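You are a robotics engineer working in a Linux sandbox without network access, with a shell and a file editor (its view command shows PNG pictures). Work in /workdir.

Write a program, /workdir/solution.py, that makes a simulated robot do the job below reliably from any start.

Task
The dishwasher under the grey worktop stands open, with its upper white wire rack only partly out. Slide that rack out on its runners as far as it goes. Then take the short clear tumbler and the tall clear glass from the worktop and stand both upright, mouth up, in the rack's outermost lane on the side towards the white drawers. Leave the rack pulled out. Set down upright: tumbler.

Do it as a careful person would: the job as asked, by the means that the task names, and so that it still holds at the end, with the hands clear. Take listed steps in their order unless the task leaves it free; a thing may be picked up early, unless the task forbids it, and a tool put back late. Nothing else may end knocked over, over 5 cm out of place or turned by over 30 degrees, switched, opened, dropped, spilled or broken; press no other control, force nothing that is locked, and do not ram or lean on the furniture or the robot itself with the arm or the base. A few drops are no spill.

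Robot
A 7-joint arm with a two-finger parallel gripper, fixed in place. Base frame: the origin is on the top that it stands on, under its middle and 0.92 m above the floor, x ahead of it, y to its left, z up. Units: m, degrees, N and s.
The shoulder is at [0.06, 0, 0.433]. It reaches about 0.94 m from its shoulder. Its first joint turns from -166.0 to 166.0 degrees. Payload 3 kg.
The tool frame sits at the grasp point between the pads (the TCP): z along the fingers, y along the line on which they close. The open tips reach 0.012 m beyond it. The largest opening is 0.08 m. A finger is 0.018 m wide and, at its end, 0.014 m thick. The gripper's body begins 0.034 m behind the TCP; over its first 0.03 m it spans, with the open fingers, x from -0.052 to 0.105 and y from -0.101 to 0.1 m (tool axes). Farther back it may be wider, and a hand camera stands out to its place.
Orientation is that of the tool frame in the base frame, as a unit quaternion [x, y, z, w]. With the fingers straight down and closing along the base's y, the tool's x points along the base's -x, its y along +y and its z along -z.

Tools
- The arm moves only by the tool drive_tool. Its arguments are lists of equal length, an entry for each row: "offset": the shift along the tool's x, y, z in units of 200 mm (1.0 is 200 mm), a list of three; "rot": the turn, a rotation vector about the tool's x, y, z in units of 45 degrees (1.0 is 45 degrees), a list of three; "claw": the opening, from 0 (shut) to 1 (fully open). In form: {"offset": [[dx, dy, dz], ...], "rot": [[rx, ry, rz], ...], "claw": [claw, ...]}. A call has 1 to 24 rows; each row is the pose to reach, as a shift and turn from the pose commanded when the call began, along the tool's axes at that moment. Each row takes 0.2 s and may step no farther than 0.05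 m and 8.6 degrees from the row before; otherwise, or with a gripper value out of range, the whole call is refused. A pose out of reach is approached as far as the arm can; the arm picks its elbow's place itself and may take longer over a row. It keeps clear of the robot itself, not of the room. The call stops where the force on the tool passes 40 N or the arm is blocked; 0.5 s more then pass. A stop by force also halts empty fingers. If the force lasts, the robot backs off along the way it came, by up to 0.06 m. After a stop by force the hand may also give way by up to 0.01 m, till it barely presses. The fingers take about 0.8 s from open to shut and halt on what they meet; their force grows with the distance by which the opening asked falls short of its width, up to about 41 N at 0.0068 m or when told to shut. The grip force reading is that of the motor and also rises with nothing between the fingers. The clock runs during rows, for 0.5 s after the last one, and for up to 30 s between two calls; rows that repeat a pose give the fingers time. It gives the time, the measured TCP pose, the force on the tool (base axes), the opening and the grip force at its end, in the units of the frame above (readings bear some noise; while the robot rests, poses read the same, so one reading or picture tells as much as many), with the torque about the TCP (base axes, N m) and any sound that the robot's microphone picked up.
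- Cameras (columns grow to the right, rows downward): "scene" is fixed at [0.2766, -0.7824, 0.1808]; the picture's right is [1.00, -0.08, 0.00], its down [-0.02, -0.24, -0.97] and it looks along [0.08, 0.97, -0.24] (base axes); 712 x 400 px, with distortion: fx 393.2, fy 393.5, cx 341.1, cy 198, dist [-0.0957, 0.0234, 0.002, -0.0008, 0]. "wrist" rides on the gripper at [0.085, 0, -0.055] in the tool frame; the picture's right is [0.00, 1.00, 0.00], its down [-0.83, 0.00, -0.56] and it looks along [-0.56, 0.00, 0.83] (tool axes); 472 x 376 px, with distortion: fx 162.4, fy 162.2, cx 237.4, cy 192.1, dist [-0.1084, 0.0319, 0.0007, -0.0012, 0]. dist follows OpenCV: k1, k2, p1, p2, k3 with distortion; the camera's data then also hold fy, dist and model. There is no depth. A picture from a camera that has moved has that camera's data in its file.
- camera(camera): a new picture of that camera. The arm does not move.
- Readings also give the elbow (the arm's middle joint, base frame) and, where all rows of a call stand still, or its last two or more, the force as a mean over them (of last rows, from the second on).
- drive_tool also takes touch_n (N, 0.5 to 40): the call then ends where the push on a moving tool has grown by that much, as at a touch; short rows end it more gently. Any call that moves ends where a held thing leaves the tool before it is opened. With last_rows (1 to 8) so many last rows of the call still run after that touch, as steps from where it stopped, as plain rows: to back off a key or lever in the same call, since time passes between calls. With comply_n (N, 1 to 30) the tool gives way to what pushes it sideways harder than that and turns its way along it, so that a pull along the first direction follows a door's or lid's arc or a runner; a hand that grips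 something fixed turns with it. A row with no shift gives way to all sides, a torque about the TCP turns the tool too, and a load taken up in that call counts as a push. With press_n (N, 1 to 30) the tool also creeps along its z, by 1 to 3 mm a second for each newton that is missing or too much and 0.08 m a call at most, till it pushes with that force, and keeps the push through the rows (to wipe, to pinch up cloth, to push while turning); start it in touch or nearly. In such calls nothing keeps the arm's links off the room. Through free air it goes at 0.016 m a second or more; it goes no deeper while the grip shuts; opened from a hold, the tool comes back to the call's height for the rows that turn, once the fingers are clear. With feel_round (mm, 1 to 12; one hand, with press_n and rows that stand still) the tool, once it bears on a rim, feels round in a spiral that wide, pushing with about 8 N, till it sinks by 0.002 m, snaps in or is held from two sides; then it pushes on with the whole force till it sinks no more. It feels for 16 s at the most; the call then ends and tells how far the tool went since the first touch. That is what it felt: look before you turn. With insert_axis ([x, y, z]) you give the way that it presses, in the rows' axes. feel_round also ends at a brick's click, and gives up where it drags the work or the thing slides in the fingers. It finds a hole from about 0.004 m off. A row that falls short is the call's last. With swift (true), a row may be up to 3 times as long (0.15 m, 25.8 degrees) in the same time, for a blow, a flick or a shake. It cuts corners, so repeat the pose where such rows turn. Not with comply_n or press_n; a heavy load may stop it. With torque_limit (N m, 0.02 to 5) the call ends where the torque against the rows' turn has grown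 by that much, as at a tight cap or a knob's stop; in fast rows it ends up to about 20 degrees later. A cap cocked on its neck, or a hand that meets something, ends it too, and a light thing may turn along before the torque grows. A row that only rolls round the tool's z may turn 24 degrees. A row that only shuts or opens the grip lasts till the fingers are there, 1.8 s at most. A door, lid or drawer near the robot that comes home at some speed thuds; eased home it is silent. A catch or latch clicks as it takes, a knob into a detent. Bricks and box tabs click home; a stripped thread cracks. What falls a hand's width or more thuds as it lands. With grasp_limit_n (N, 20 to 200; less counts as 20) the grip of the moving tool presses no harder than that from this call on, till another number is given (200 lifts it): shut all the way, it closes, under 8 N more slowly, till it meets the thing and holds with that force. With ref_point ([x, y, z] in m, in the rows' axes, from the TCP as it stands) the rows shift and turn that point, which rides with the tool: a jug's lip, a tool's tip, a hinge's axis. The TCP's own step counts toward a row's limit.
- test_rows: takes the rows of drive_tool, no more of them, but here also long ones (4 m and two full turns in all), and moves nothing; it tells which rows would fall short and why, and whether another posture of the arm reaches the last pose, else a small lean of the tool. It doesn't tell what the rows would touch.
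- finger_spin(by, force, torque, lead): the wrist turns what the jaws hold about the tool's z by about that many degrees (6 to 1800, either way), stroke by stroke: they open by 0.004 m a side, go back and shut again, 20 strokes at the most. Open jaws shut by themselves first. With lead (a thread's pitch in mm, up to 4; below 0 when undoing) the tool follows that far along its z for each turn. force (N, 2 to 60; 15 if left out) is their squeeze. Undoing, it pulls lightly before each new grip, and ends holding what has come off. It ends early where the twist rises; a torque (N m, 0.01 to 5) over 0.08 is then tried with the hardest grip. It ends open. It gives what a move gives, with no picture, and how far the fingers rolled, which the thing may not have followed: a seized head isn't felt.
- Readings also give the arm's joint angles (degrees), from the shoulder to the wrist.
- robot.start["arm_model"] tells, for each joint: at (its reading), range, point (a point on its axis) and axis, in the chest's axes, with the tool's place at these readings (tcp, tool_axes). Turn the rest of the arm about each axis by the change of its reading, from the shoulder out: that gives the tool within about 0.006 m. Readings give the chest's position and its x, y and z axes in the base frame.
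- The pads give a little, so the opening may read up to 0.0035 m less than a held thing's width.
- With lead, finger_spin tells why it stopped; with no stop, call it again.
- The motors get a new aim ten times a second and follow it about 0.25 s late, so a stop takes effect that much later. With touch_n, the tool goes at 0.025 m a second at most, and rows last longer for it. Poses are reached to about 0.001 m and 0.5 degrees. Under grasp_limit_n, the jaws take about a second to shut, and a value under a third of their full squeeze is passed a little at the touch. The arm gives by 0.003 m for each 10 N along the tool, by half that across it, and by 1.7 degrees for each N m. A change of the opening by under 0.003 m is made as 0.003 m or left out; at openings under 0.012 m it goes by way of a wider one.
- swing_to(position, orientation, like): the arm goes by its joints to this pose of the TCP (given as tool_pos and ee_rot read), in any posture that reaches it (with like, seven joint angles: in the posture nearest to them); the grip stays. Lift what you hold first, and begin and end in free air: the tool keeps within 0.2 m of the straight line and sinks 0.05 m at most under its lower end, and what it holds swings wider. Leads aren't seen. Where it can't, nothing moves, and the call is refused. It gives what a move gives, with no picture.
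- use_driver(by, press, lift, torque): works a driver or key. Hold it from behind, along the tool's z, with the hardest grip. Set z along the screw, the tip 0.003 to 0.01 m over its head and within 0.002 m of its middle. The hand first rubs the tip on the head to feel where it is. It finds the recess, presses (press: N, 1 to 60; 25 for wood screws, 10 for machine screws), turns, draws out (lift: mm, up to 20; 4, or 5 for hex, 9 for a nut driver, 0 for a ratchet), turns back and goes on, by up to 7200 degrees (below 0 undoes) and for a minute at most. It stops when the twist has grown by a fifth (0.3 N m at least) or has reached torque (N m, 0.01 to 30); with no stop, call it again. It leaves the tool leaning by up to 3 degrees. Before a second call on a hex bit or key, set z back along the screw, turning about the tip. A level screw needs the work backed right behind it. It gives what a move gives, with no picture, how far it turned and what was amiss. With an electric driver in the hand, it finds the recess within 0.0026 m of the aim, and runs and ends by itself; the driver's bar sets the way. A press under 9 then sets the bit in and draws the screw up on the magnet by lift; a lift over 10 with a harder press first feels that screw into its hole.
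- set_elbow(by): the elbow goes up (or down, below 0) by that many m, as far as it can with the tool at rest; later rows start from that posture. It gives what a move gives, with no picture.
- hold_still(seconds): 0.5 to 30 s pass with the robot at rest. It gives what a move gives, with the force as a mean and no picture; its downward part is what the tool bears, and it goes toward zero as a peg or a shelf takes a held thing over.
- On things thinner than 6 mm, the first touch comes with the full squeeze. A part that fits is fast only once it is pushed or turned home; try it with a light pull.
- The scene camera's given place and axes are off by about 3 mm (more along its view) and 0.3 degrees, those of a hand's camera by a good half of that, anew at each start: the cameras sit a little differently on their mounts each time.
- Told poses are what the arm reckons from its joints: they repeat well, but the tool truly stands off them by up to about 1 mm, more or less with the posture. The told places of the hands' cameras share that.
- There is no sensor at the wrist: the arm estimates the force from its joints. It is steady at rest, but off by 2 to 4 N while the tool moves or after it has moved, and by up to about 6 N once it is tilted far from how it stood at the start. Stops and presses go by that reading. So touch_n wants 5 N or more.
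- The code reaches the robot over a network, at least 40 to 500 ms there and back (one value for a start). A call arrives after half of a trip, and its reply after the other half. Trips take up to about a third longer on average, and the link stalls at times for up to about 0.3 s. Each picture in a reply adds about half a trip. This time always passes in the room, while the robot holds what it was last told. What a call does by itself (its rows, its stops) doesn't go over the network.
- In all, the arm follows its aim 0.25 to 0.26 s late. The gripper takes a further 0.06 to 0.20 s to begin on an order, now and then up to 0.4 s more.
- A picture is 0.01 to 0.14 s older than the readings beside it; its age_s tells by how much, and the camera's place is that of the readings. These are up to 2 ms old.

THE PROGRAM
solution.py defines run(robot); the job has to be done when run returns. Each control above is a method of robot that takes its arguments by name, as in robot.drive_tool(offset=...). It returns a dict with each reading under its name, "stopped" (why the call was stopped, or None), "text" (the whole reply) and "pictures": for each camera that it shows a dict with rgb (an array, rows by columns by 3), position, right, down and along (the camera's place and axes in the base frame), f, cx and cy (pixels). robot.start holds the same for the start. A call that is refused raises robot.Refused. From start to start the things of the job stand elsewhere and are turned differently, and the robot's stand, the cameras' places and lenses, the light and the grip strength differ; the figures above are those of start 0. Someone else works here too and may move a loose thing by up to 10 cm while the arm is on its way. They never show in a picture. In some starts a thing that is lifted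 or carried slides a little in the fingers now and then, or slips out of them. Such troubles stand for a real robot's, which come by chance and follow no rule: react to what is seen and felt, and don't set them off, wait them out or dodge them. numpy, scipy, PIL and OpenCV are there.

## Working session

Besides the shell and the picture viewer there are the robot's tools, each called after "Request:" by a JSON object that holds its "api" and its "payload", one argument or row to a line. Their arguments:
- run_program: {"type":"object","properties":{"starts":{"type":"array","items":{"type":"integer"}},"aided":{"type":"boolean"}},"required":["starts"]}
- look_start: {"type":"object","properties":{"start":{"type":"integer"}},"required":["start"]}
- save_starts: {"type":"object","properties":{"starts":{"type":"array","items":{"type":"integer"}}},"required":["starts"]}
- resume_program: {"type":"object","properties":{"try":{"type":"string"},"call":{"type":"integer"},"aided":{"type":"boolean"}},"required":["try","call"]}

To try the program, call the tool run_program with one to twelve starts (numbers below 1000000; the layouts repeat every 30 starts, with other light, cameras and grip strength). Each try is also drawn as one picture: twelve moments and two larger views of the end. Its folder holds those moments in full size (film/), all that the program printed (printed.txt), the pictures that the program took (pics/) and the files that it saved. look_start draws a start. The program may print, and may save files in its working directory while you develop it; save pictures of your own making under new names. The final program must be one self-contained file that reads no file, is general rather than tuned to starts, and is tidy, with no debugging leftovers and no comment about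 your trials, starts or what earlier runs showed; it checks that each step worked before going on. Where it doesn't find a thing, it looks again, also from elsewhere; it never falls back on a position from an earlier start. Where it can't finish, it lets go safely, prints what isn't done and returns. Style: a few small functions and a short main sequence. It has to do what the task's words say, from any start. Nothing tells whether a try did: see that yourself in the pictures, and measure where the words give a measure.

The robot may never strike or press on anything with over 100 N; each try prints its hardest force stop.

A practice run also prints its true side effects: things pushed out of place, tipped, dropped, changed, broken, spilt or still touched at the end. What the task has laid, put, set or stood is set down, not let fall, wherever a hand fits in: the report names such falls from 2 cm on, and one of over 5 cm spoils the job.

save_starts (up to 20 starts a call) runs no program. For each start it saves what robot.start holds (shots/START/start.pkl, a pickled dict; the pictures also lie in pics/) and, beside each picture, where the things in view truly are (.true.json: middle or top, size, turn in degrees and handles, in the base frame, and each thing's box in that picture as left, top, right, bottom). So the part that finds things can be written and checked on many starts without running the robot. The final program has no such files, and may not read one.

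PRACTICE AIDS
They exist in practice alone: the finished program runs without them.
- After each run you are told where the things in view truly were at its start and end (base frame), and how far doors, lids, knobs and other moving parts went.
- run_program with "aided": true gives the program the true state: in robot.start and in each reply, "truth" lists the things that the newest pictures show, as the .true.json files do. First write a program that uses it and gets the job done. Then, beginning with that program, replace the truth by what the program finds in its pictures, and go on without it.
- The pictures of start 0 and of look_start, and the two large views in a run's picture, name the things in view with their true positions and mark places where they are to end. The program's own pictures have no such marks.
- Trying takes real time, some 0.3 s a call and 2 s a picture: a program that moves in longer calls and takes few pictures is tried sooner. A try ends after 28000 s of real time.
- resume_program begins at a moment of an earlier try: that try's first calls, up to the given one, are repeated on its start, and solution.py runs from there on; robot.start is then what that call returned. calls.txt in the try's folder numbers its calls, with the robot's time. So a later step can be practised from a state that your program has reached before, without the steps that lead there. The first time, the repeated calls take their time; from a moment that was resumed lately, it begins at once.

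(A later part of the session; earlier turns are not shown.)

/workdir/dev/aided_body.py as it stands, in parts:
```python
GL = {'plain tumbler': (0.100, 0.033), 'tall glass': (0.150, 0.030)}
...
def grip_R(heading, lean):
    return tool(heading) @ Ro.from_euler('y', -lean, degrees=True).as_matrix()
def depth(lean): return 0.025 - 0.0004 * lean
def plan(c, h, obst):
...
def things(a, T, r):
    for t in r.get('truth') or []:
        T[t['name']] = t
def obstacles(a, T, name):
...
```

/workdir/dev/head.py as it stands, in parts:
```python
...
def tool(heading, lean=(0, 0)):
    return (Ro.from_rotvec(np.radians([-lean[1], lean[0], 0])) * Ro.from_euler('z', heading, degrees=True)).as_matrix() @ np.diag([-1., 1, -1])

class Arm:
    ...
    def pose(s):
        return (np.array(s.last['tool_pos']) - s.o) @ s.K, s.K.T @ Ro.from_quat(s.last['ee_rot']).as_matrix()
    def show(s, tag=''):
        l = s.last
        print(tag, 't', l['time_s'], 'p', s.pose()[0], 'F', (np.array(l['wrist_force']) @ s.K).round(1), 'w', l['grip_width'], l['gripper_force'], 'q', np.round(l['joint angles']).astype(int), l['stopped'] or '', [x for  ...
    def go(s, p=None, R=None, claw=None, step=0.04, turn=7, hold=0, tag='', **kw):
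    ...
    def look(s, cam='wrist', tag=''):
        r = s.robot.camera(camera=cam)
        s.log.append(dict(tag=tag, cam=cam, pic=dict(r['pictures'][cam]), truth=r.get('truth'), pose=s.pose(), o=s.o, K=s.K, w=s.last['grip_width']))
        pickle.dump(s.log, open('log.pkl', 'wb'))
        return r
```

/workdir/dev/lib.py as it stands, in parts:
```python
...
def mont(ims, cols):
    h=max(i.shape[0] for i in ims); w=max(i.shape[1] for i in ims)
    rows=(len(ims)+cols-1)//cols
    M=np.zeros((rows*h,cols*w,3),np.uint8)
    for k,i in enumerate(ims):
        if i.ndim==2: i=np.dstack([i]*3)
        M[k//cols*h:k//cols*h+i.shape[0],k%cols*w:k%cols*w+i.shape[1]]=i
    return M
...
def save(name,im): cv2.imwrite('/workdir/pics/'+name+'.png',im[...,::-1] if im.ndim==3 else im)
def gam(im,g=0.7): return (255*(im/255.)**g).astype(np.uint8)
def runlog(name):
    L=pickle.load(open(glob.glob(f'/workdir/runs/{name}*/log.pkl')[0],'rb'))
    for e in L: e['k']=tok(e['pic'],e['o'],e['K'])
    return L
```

View /workdir/runs/005_start11/film.png

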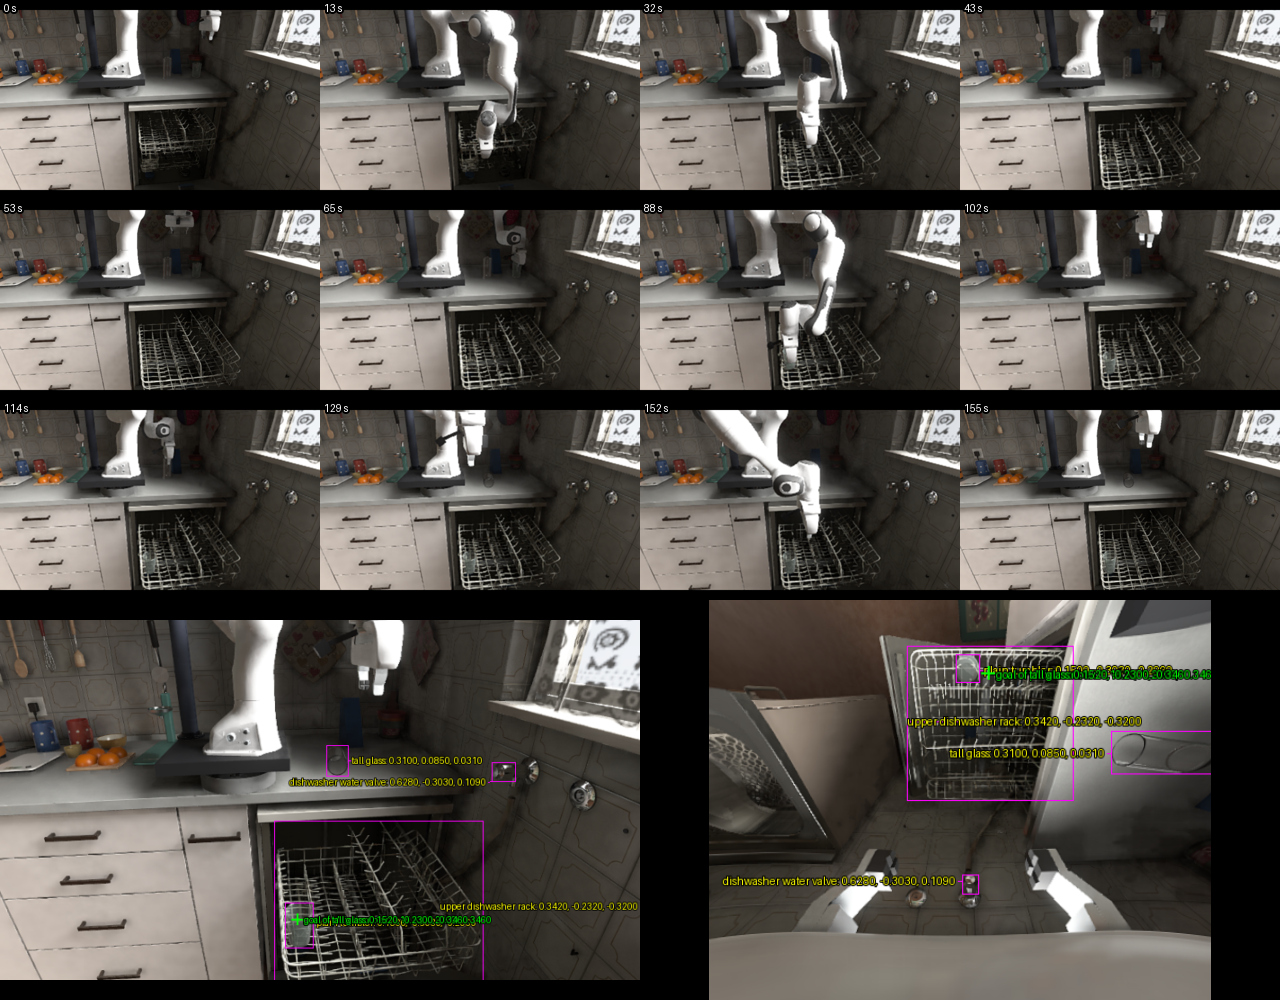

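```bash
cd /workdir/dev; grep -v "^\[" ../runs/005_start11/printed.txt | cut -c1-150 | sed -n '1,12p;18,34p'; cat > k5.py <<'E'
from lib import *
L=[e for e in runlog('005_start11') if e['cam']=='wrist']
ims=[]
for e in L:
    if e['tag'].split()[0] in ('hover','grip','lift','carry','over','down','left','check'):
        im=gam(e['pic']['rgb']).copy(); cv2.putText(im,e['tag'],(5,370),0,0.6,(255,255,0),1); ims.append(im)
        print(e['tag'],[(t['name'][:5],t['centre'],t['tilt']) for t in e['truth'] if t['name'] in e['tag']])
save('a',mont(ims[:12],4))
E
python3 k5.py
```

```text
 t 0.9 p [0.1738 0.2126 0.3   ] F [ 0.2 -0.7  0.6] w 0.0801 0.1 q [  9  -3  -8 144  -1  39   2]  
 t 3.8 p [ 0.0002 -0.1003  0.25  ] F [ 0.1  0.9 -0.4] w 0.0801 0.1 q [-12  -3 -35 153  -4  29 -44]  
 t 6.8 p [-0.0992 -0.1    -0.0503] F [-0.9  0.9 -0.8] w 0.0801 0.0 q [ -47   53   -6  131   55   21 -107]  
 t 9.1 p [-0.109  -0.0303 -0.2   ] F [ 0.6  0.2 -0.4] w 0.0399 0.2 q [ -51   79   -1  112   56   23 -110]  
 t 12.8 p [-0.1108  0.0018 -0.2551] F [ 0.6  0.5 -0.6] w 0.0399 0.1 q [ -53   89    2  105   57   19 -111]  
 t 15.7 p [-0.1111  0.0012 -0.2549] F [-1.7 -2.7  0.7] w 0.0143 18.6 q [ -52   89    2  105   57   18 -110]  
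 t 18.7 p [-0.1112 -0.0942 -0.2542] F [-4.3 11.  10.1] w 0.0129 18.1 q [ -52   89   -4   96   53   25 -106]  
 t 23.0 p [-0.1105 -0.2357 -0.2548] F [-2.9 11.1 11.1] w 0.0059 17.8 q [ -55   94   -5   84   57    6 -112]  
 t 26.4 p [-0.1105 -0.2564 -0.2551] F [-1.5  1.1  3.4] w 0.0059 18.6 q [ -54   95   -7   80   55    8 -108] stopped in row 13: the force on the tool c
 t 28.4 p [-0.1097 -0.2564 -0.2575] F [0.4 0.9 0.4] w 0.0399 0.1 q [ -55   95   -7   80   55    8 -109]  
 t 29.8 p [-0.1092 -0.2564 -0.1772] F [ 0.8  0.  -0.8] w 0.0399 0.1 q [ -56   80   -4   97   56    5 -113]  
 t 31.4 p [-0.1192 -0.1599 -0.0999] F [ 1.6  0.  -0.5] w 0.0801 0.0 q [ -71   66   14  122   59  -15 -124]  
 t 48.6 p [0.1201 0.2507 0.32  ] F [ 0.4  0.1 -0.4] w 0.0801 0.1 q [ 21 -15 -15 153  -6  42 -59]  
 t 52.0 p [0.0807 0.4993 0.3195] F [ 1.4 -1.   0.2] w 0.0801 0.0 q [ 35  -4   4 141   1  43 -31]  
plain tumbler [0.214 0.443 0.05 ] 0 0 0.05668240883902738
 t 56.5 p [0.213  0.4439 0.2708] F [ 0.   0.1 -1.7] w 0.0801 0.0 q [ 30  14  -4 126   1  40  25]  
 t 58.5 p [0.2148 0.4437 0.1403] F [0.2 0.1 0. ] w 0.0801 0.0 q [ 30  31  -4 125   5  24  22]  
 t 62.4 p [0.2142 0.4421 0.075 ] F [ 0.6 -0.9 -0.7] w 0.0801 0.0 q [ 30  40  -3 122   6  18  22]  
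 t 65.4 p [0.2141 0.4421 0.075 ] F [ 1.  -0.8 -0.6] w 0.0648 29.0 q [ 30  40  -3 122   6  18  22]  
 t 67.6 p [0.2143 0.443  0.11  ] F [ 1.5  1.1 -2.3] w 0.0644 29.1 q [ 30  35  -4 124   5  22  22]  
 t 70.5 p [0.2136 0.4431 0.2895] F [-0.2 -0.2 -3.4] w 0.0644 28.8 q [ 31  12  -6 126   2  42  24]  
 t 74.5 p [0.0971 0.0003 0.2888] F [-0.2  1.3 -1.7] w 0.0644 28.5 q [  3  -7 -32 150  -6  37 -23]  
 t 79.1 p [-0.1915 -0.1302  0.1991] F [ 0.   1.1 -1.8] w 0.0644 29.0 q [-12  -5 -67 166 -16  17 -64]  
 t 83.6 p [-0.1912 -0.0993 -0.1503] F [-0.8 -0.6 -2.4] w 0.0644 28.7 q [ -34   76  -17  118  128   21 -169]  
 t 88.4 p [-0.1912 -0.0997 -0.241 ] F [ 2.5  0.8 -1.3] w 0.0644 28.6 q [ -35   92  -16  102  130   20 -166]  
touch t 90.5 p [-0.1906 -0.1001 -0.2495] F [ 4.   0.8 -2.6] w 0.0644 28.5 q [ -35   93  -16  100  130   20 -166] stopped in row 6: the force on the to
 t 93.1 p [-0.1917 -0.1012 -0.2494] F [ 0.4 -0.8 -1.4] w 0.0794 0.1 q [ -35   93  -16  100  129   20 -165]  
 t 95.1 p [-0.1929 -0.0997 -0.1906] F [-0.3  0.1 -0.4] w 0.0794 0.1 q [ -34   83  -17  111  130   22 -168]  
 t 97.5 p [-0.1197 -0.1609 -0.0504] F [ 0.2  0.2 -1.2] w 0.0794 0.1 q [ -38   57  -13  125   96   12 -141]  
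hover plain tumbler [('plain', [0.558, 0.241, 0.05], 0)]
grip plain tumbler [('plain', [0.558, 0.24, 0.05], 0)]
lift plain tumbler [('plain', [0.558, 0.241, 0.085], 0)]
carry plain tumbler [('plain', [0.441, -0.201, 0.264], 0)]
over plain tumbler [('plain', [0.152, -0.302, -0.175], 1)]
down plain tumbler [('plain', [0.153, -0.303, -0.274], 0)]
left plain tumbler [('plain', [0.15, -0.304, -0.296], 0)]
check plain tumbler [('plain', [0.15, -0.304, -0.296], 0)]
hover tall glass [('tall ', [0.327, 0.21, 0.075], 0)]
grip tall glass [('tall ', [0.327, 0.21, 0.075], 0)]
lift tall glass [('tall ', [0.328, 0.209, 0.11], 0)]
carry tall glass [('tall ', [0.31, 0.085, 0.031], 89)]
over tall glass [('tall ', [0.31, 0.085, 0.031], 89)]
down tall glass [('tall ', [0.31, 0.085, 0.031], 89)]
left tall glass [('tall ', [0.31, 0.085, 0.031], 89)]
check tall glass [('tall ', [0.31, 0.085, 0.031], 89)]
```

View /workdir/pics/a.png

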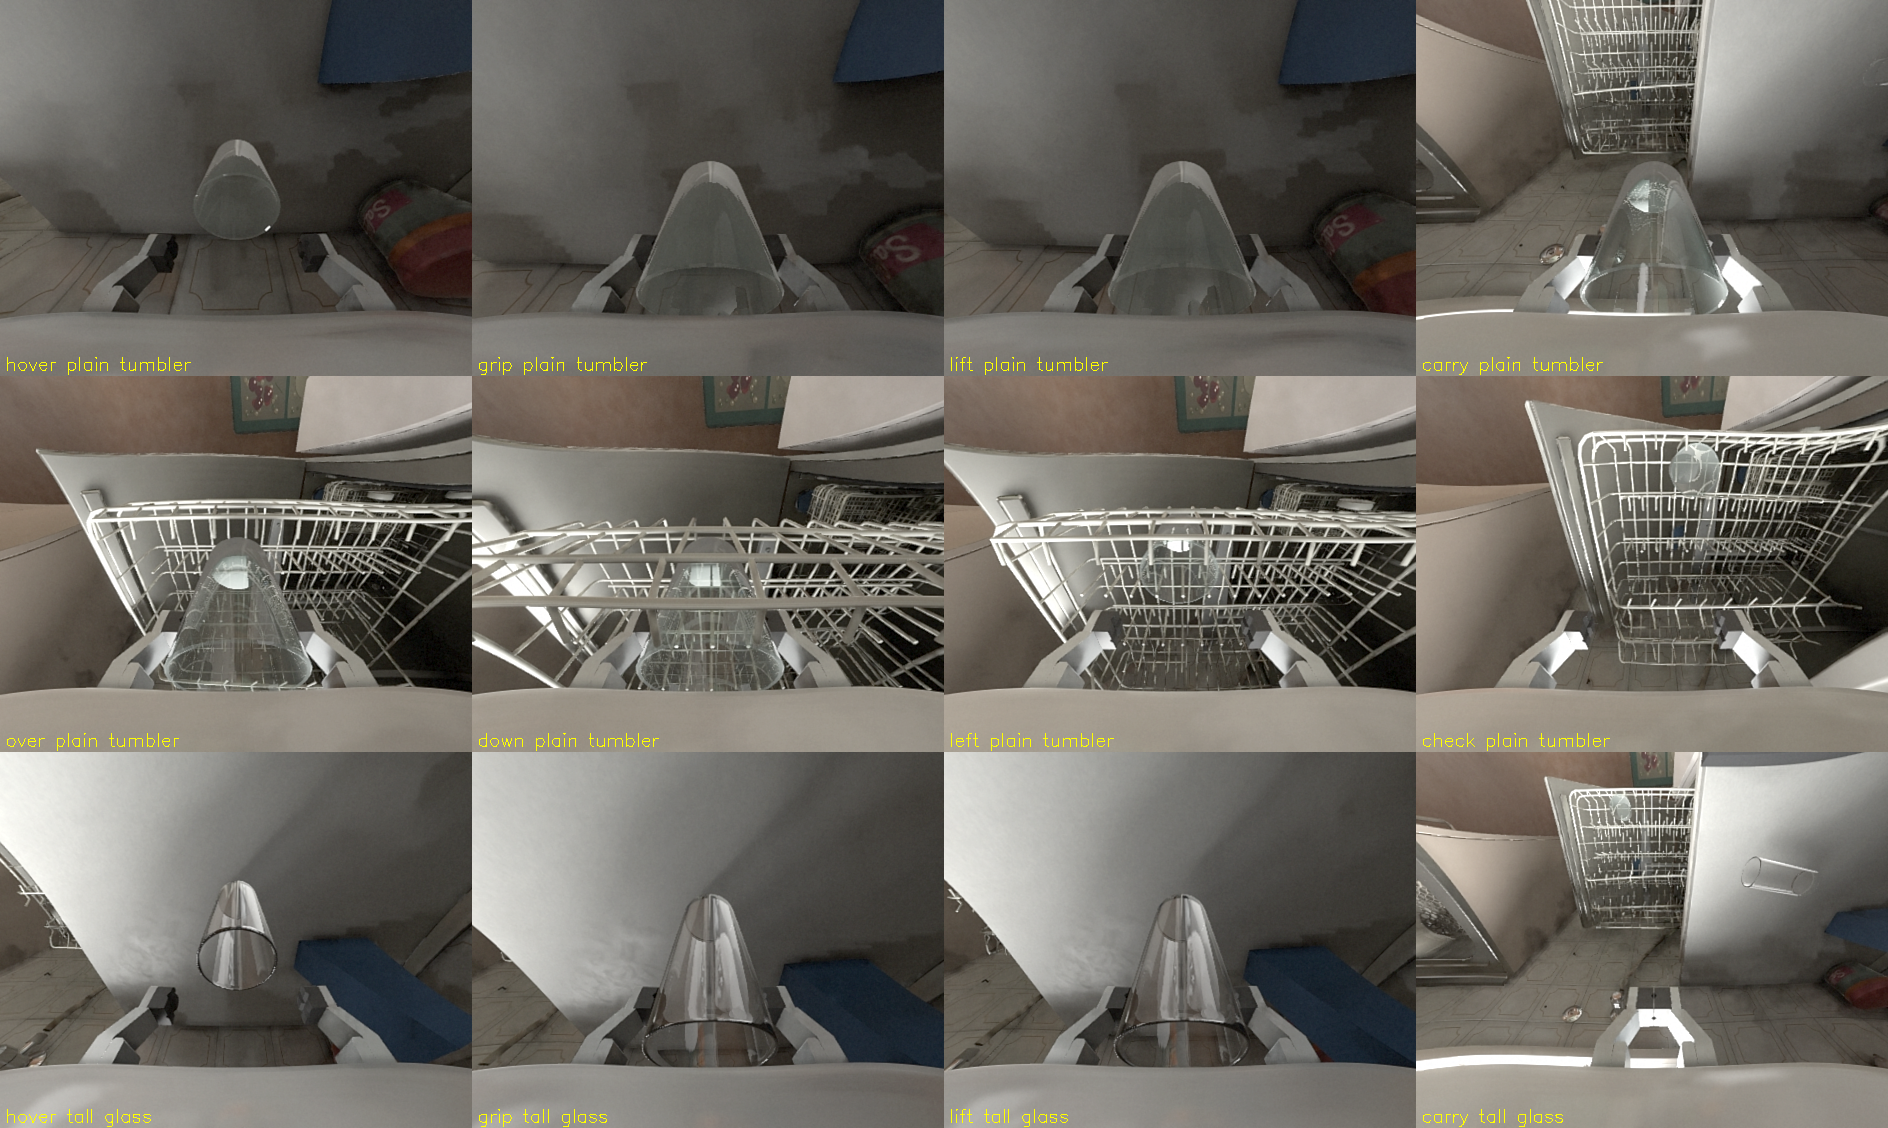

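```bash
cd /workdir; sed -n '60,72p' runs/005_start11/calls.txt; cat dev/head.py > solution.py; cat >> solution.py <<'E'

def run(robot):
    a = Arm(robot, np.array([0.344, -0.202, 0]), np.eye(3))
    p, R = a.pose()
    a.go(claw=0, hold=5, grasp_limit_n=200)
    a.go([p[0], p[1], 0.16], R, step=0.01)
    r = a.look(); print([t for t in r['truth'] if t['name'] == 'tall glass'])
    a.go([p[0], p[1], 0.34], R, step=0.025)
    print(a.last['text'])
    r = a.look(); print([t for t in r['truth'] if t['name'] == 'tall glass'])
E
```

```text
60 110.7 s camera
61 114.2 s drive_tool
62 114.5 s camera
63 117.3 s drive_tool
64 117.6 s camera
65 119.3 s drive_tool
66 119.6 s camera
67 121.7 s drive_tool
68 125.5 s drive_tool
69 125.8 s camera
70 128.8 s drive_tool
71 132.1 s drive_tool
72 132.4 s camera
```

Request:
{"api": "resume_program", "payload": {
  "try": "005_start11",
  "call": 62,
  "aided": true
}}

```text
start 11: the program ran to its end; ended at 121 s after 5 calls; force stops 0; side effects: highball glass tipped; highball glass was dropped, not set down; picture: runs/006_start11/film.png
truly, at the start (base frame, m): upper dishwasher rack middle [0.342, 0.028, -0.32], slid to 0.18 (shut 0.0, open 0.44); plain tumbler middle [0.558, 0.241, 0.05], turned 44.0 degrees; upper rack glass lane top [0.152, 0.03, -0.346], turned 0.0 degrees; tall glass middle [0.327, 0.21, 0.075], turned -161.0 degrees; dishwasher water valve middle [0.628, -0.303, 0.109], turned to 180.0 degrees (shut 0.0, open 180.0); pink pot holder pad middle [0.685, 0.355, 0.375], its own corners [[0.696, 0.491, 0.376], [0.684, 0.349, 0.239], [0.695, 0.222, 0.373], [0.687, 0.356, 0.516]], 10% lying open
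truly, at the end (base frame, m): upper dishwasher rack middle [0.342, -0.232, -0.32], slid to 0.44 (shut 0.0, open 0.44); plain tumbler middle [0.15, -0.304, -0.296], turned 44.0 degrees; tall glass middle [0.327, 0.081, 0.031], turned -180.0 degrees; blue slotted block middle [0.432, 0.393, 0.093], turned 3.0 degrees; beige pot holder middle [0.296, 0.588, 0.387], turned 0.0 degrees; pink pot holder pad middle [0.685, 0.355, 0.375], its own corners [[0.696, 0.491, 0.376], [0.684, 0.349, 0.239], [0.695, 0.222, 0.373], [0.687, 0.356, 0.516]], 10% lying open
truly, parts that move: upper dishwasher rack slides from 0 (shut) to 440 (open) mm: 180 at the start, 179.9 to 440 on the way, 440 at the end; dishwasher water valve turns from 0 (shut) to 180 (open) degrees: 180 at the start, 180 to 180 on the way, 180 at the end; upper spray arm turns from 0 (shut) to 360 (open) degrees: 0 at the start, 0 to 0 on the way, -0 at the end; detergent flap turns from 0 (shut) to 100 (open) degrees: -0 at the start, -0 to -0 on the way, -0 at the end; dishwasher door turns from 0 (shut) to 88 (open) degrees: 49 at the start, 49 to 49 on the way, 49 at the end; bottle pull-out drawer slides from 0 (shut) to 420 (open) mm: 0 at the start, 0 to 0 on the way, 0 at the end
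 t 116.9 p [-0.0176  0.4122  0.1252] F [ 0.6 -0.7  0.6] w 0.063 35.7 q [ 40  16   0 164   6   1  34]  
 t 118.5 p [-0.0176  0.4121  0.1604] F [-0.5 -0.3 -4. ] w 0.063 36.1 q [ 43   7  -4 166   3   8  36]  
[{'name': 'tall glass', 'centre': [0.327, 0.21, 0.11], 'size': [0.064, 0.062, 0.15], 'yaw': -161.0, 'tilt': 0, 'foot_top_z': [0.035, 0.185]}]
 t 120.9 p [-0.0174  0.4116  0.2751] F [-0.4  1.5 -1.6] w 0.0 0.0 q [ 44 -20  -7 166  -4  33  41] stopped in row 6: the held thing left the tool; the commanded pose is now the measured one 
time_s: 120.9
tool_pos: [0.3266, 0.2096, 0.2751]
ee_rot: [0.001, 1.0, 0.002, 0.001]
wrist_force: [-0.4, 1.5, -1.6]
wrist_torque: [-0.09, -0.1, 0.09]
grip_width: 0.0
gripper_force: 0.0
joint angles: [44.0, -19.7, -6.8, 166.5, -4.1, 33.0, 41.2]
elbow: [0.0461, -0.0279, 0.7578]
joints allow a turn about the tool's z of: [110.0, -290.0]
chest position: [0.0001, 0.0001, 0.4331]
chest axes: [[1.0, 0.0, 0.0001], [0.0, 1.0, 0.0], [-0.0001, 0.0, 1.0]]
stopped in row 6: the held thing left the tool; the commanded pose is now the measured one
[{'name': 'tall glass', 'centre': [0.327, 0.081, 0.031], 'size': [0.064, 0.062, 0.15], 'yaw': -180.0, 'tilt': 89, 'foot_top_z': [-0.012, 0.074]}]
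```

```bash
cd /workdir; ls . dev runs; cd dev; cat > k6.py <<'E'
from lib import *
for n in ('005_start29','005_start16','005_start11'):
    print(n)
    for e in runlog(n):
        if e['tag'].split()[0] in ('grip','lift','carry','over','down','left'):
            for t in e['truth']:
                if t['name'] in e['tag']:
                    c=(np.array(t['centre'])-e['o'])@e['K']; print('  ',e['tag'],'rel',(c-e['pose'][0]).round(3),'tilt',t['tilt'],'foot',t['foot_top_z'][0],e['w'])
E
python3 k6.py; grep -h touch ../runs/005_start{29,16}/printed.txt | cut -c1-140
```

```text
.:
dev
mont.py
pics
runs
shots
solution.py
start0
tab.py

dev:
aided_body.py
arm.py
head.py
k1.py
k2.py
k3.py
k4.py
k5.py
lib.py

runs:
002_start1
004_start4
005_start11
005_start16
005_start29
006_start11
005_start29
   grip plain tumbler rel [ 0.    -0.    -0.026] tilt 0 foot 0.0 0.0655
   lift plain tumbler rel [ 0.    -0.    -0.025] tilt 0 foot 0.034 0.0655
   carry plain tumbler rel [ 0.    -0.001 -0.025] tilt 0 foot 0.215 0.0655
   over plain tumbler rel [-0.    -0.001 -0.025] tilt 0 foot -0.227 0.0655
   down plain tumbler rel [ 0.    -0.001 -0.026] tilt 0 foot -0.324 0.0655
   left plain tumbler rel [ 0.001  0.    -0.105] tilt 0 foot -0.346 0.0801
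   grip tall glass rel [-0.    -0.001 -0.061] tilt 1 foot 0.0 0.0638
   lift tall glass rel [-0.   -0.   -0.06] tilt 1 foot 0.024 0.0638
   carry tall glass rel [-0.001 -0.    -0.061] tilt 1 foot 0.203 0.0638
   over tall glass rel [-0.002 -0.    -0.061] tilt 1 foot -0.225 0.0638
   down tall glass rel [-0.002  0.    -0.061] tilt 1 foot -0.225 0.0638
   left tall glass rel [ 0.08   0.015 -0.124] tilt 117 foot -0.317 0.0798
005_start16
   grip plain tumbler rel [-0.   -0.   -0.03] tilt 0 foot 0.0 0.0643
   lift plain tumbler rel [-0.   -0.   -0.03] tilt 0 foot 0.029 0.0643
   carry plain tumbler rel [-0.001 -0.    -0.03 ] tilt 0 foot 0.209 0.0643
   over plain tumbler rel [-0.001  0.    -0.029] tilt 0 foot -0.226 0.0643
   down plain tumbler rel [ 0.001 -0.    -0.029] tilt 1 foot -0.305 0.0634
   left plain tumbler rel [ 0.002 -0.001 -0.109] tilt 0 foot -0.346 0.08
   grip tall glass rel [ 0.    -0.001 -0.049] tilt 0 foot 0.0 0.0634
   lift tall glass rel [ 0.    -0.001 -0.048] tilt 0 foot 0.036 0.0634
   carry tall glass rel [ 0.001 -0.    -0.049] tilt 1 foot 0.216 0.0634
   over tall glass rel [-0.001  0.    -0.049] tilt 1 foot -0.225 0.0634
   down tall glass rel [-0.002  0.001 -0.048] tilt 2 foot -0.226 0.0634
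   left tall glass rel [ 0.081  0.015 -0.112] tilt 116 foot -0.321 0.08
005_start11
   grip plain tumbler rel [-0.    -0.    -0.025] tilt 0 foot 0.0 0.0648
   lift plain tumbler rel [-0.     0.    -0.025] tilt 0 foot 0.034 0.0644
   carry plain tumbler rel [-0.     0.001 -0.025] tilt 0 foot 0.213 0.0644
   over plain tumbler rel [-0.001 -0.001 -0.025] tilt 1 foot -0.226 0.0644
   down plain tumbler rel [-0.    -0.001 -0.025] tilt 0 foot -0.325 0.0644
   left plain tumbler rel [-0.001 -0.002 -0.105] tilt 0 foot -0.346 0.0794
   grip tall glass rel [ 0.001 -0.    -0.05 ] tilt 0 foot 0.0 0.063
   lift tall glass rel [ 0.001 -0.    -0.05 ] tilt 0 foot 0.035 0.063
   carry tall glass rel [-0.017  0.288 -0.309] tilt 89 foot -0.014 0.0003
   over tall glass rel [0.158 0.478 0.133] tilt 89 foot -0.014 0.0003
   down tall glass rel [0.158 0.477 0.272] tilt 89 foot -0.014 0.0003
   left tall glass rel [0.159 0.477 0.172] tilt 89 foot -0.014 0.0801
touch t 79.4 p [-0.1911 -0.0995 -0.2482] F [ 0.3  1.7 -0.9] w 0.0655 27.4 q [ -77   93   15  107   37  -25 -112] stopped in row 6: the force
touch t 117.7 p [-0.1917 -0.1901 -0.0891] F [ 0.2 -1.4 -1.4] w 0.0638 27.4 q [  60  -75 -152  129   -6  -11 -104] stopped in row 2: the forc
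touch t 86.1 p [-0.192  -0.0996 -0.2214] F [ 2.5  0.9 -1.4] w 0.0643 27.6 q [ 164  -99 -153  104 -138   26   31]  
touch t 87.3 p [-0.192  -0.0995 -0.2216] F [ 2.5  1.2 -1.2] w 0.0643 27.9 q [ 164  -99 -153  104 -138   26   31]  
touch t 88.5 p [-0.1929 -0.0989 -0.222 ] F [ 4.5  2.1 -1.3] w 0.0643 27.9 q [ 163  -99 -153  104 -138   26   31]  
touch t 89.6 p [-0.1929 -0.0989 -0.222 ] F [ 6.   3.2 -1. ] w 0.0643 28.1 q [ 163  -99 -153  104 -138   26   31]  
touch t 90.8 p [-0.193  -0.0987 -0.2227] F [ 5.6  3.6 -0.7] w 0.0643 28.2 q [ 163  -99 -153  104 -138   26   31]  
touch t 91.9 p [-0.1939 -0.0981 -0.2234] F [ 6.5  4.8 -1.7] w 0.0643 27.6 q [ 163  -99 -153  104 -137   26   31]  
touch t 93.1 p [-0.194  -0.098  -0.2234] F [ 6.3  4.6 -1.7] w 0.0643 27.9 q [ 163  -99 -153  104 -137   26   31]  
touch t 94.2 p [-0.1941 -0.0979 -0.2237] F [ 7.4  6.  -0.4] w 0.0643 27.6 q [ 163  -99 -153  104 -137   26   30]  
touch t 95.3 p [-0.1944 -0.0973 -0.2238] F [ 8.4  6.9 -0.6] w 0.0643 28.2 q [ 164  -99 -153  104 -137   25   31]  
touch t 96.5 p [-0.1945 -0.0972 -0.2239] F [10.6  7.4 -0.1] w 0.0643 27.7 q [ 164  -99 -153  104 -137   25   31]  
touch t 97.7 p [-0.1953 -0.0967 -0.2241] F [12.5  7.9 -0.2] w 0.0643 27.8 q [ 164  -99 -154  104 -137   25   31]  
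touch t 98.8 p [-0.1956 -0.0962 -0.225 ] F [11.6  8.8  1.8] w 0.0643 27.9 q [ 164  -99 -154  104 -138   25   31]  
touch t 100.2 p [-0.1977 -0.0958 -0.2259] F [ 2.2 -0.7 -1.5] w 0.0634 24.1 q [ 164  -99 -153  104 -138   26   31] stopped in row 3: the forc
touch t 140.6 p [-0.1922 -0.1905 -0.1018] F [ 1.1  0.3 -3.4] w 0.0634 27.8 q [ 151  -87 -137  118 -114   48    8] stopped in row 2: the forc
```

```bash
cd /workdir; python3 - <<'E'
s=open('dev/aided_body.py').read()
s=s[:s.index('def run(robot)')]
s+='''
def settle(a):
    q = a.last['joint angles']
    if abs(q[2]) < 15 and abs(q[4]) < 30: return
    p = a.last['tool_pos']; x = Ro.from_quat(a.last['ee_rot']).as_matrix()[:, 0]
    az = np.degrees(np.arctan2(p[1], p[0] - 0.06)); j7 = (az - np.degrees(np.arctan2(-x[1], -x[0])) + 225) % 360 - 225
    a.last = a.robot.swing_to(position=p, orientation=a.last['ee_rot'], like=[az, 5, 0, 140, 0, 35, j7]); a.show('settle')
def nudge(a, d, hold=2):
    R = a.pose()[1]
    a.last = a.robot.drive_tool(offset=[list(R.T @ d / .2)] * (1 + hold), rot=[[0, 0, 0]] * (1 + hold), claw=[a.claw] * (1 + hold)); a.show('nudge')
    return np.array(a.last['wrist_force']) @ a.K
def survey(a, T, tag):
    for p, R in (([0.03, 0.22, 0.32], tool(0, (20, 0))), ([0.03, 0.48, 0.32], tool(0, (20, 0))), ([0.2, 0.48, 0.32], tool(0)), ([0.2, 0.22, 0.32], tool(0))):
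        a.go(p, R); things(a, T, a.look(tag=tag))
    things(a, T, a.look('scene', tag=tag))
def run(robot):
    a = Arm(robot); T = {}
    things(a, T, robot.start)
    p, R = a.pose()
    a.go([p[0], p[1], 0.27], R)
    a.go([0.02, 0.02, 0.27], tool(0)); settle(a); a.look(tag='rack0')
    a.go([0.0, -0.1, 0.12], tool(0))
    a.go([-0.08, -0.10, -0.05], tool(0, (0, -20))); a.look(tag='rack1')
    a.go([-0.11, -0.03, -0.2], tool(0, (0, -30)), claw=0.5)
    a.go([-0.11, 0.002, -0.255], tool(0, (0, -30)), step=0.01)
    a.go(claw=0.0, hold=4, grasp_limit_n=20)
    a.go([-0.11, -0.10, -0.255], tool(0, (0, -25)), step=0.01, turn=2, tag='pull')
    a.go([-0.11, -0.24, -0.255], tool(0), step=0.01, turn=2, tag='pull')
    f0 = nudge(a, np.array([0, -0.002, 0]))
    for k in range(20):
        if nudge(a, np.array([0, -0.002, 0]))[1] > f0[1] + 10 or a.last['stopped']: break
    a.go(claw=0.5, hold=3)
    p, R = a.pose()
    a.go(p + [0, 0, 0.08], R)
    a.go([-0.08, -0.16, -0.06], tool(0), claw=1); a.look(tag='rack3')
    a.go([0.02, -0.14, 0.1], tool(0)); a.go([0.08, 0.02, 0.3], tool(0)); settle(a)
    survey(a, T, 'survey')
    for name, v in (('plain tumbler', -0.105), ('tall glass', -0.19)):
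        h, r = GL[name]
        for k in range(3):
            c = (np.array(T[name]['centre']) - a.o) @ a.K
            ob = obstacles(a, T, name)
            sc, hd, lean, cl = plan(c, h, ob); print('PLAN', name, c, hd, lean, cl)
            R = grip_R(hd, lean)
            a.go([c[0], c[1], 0.25], R); things(a, T, a.look(tag='high ' + name))
            if np.linalg.norm((np.array(T[name]['centre']) - a.o) @ a.K - c) > 0.002: print('MOVED'); continue
            a.go([c[0], c[1], h + 0.04], R); things(a, T, a.look(tag='hover ' + name))
            if np.linalg.norm((np.array(T[name]['centre']) - a.o) @ a.K - c) > 0.002: print('MOVED'); a.go([c[0], c[1], 0.27], R); continue
            break
        z0 = h - depth(lean)
        a.go([c[0], c[1], z0], R, step=0.008)
        a.go(claw=0, hold=5, grasp_limit_n=200); things(a, T, a.look(tag='grip ' + name))
        exit_ = np.array([np.clip(c[0], -0.03, 0.12), -0.06])
        line = np.linspace(c[:2], exit_, 40)
        near = ob[np.linalg.norm(ob[:, None, :2] - line[None], axis=2).min(1) < 0.13] if len(ob) else ob
        up = (near[:, 2].max() if len(near) else 0) + 0.04
        z = -0.346 + z0; R2 = grip_R(0, lean)
        lost = False
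        for p, RR, tag in (([c[0] - 0.01 * (lean > 0), c[1], z0 + up], R, 'lift'), ([*exit_, z0 + up], R, 'edge'), ([-0.05, -0.17, 0.05], R2, ''), ([-0.192, -0.17, z + 0.16], R2, 'carry'), ([-0.192, v, z + 0.14], R2, 'over'), ([-0.192, v, z + 0.034], R2, '')):
            a.go(p, RR, step=0.02, tag=tag)
            if a.last['stopped'] or a.last['grip_width'] < 0.05: lost = True; break
            if tag: a.look(tag=tag + ' ' + name)
        if lost:
            print('LOST', name, a.last['text']); a.look(tag='lost ' + name); p, R = a.pose(); a.go([p[0], p[1], 0.3], R, claw=1); survey(a, T, 'after'); return
        f0 = nudge(a, np.array([0, 0, -0.002]))
        for k in range(22):
            if nudge(a, np.array([0, 0, -0.002]))[2] > f0[2] + 6: break
        a.show('DOWN'); a.look(tag='down ' + name)
        nudge(a, np.array([0, 0, 0.001]))
        a.go(claw=1, hold=4)
        a.go([-0.192, v, z + 0.08], R2, step=0.01)
        T.pop(name)
        a.go([-0.10, -0.16, -0.08], tool(0)); a.look(tag='check ' + name)
        a.go([-0.12, -0.15, -0.06], tool(0, (20, 0))); a.look(tag='check ' + name)
        if name == 'plain tumbler':
            a.go([0.02, -0.14, 0.1], tool(0)); a.go([0.08, 0.02, 0.3], tool(0)); settle(a)
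    a.look('scene', tag='end')
    print('\\n' * 3000)
'''
open('dev/aided_body.py','w').write(s)
E
cat dev/head.py dev/aided_body.py > solution.py
```

```text
(no output)
```

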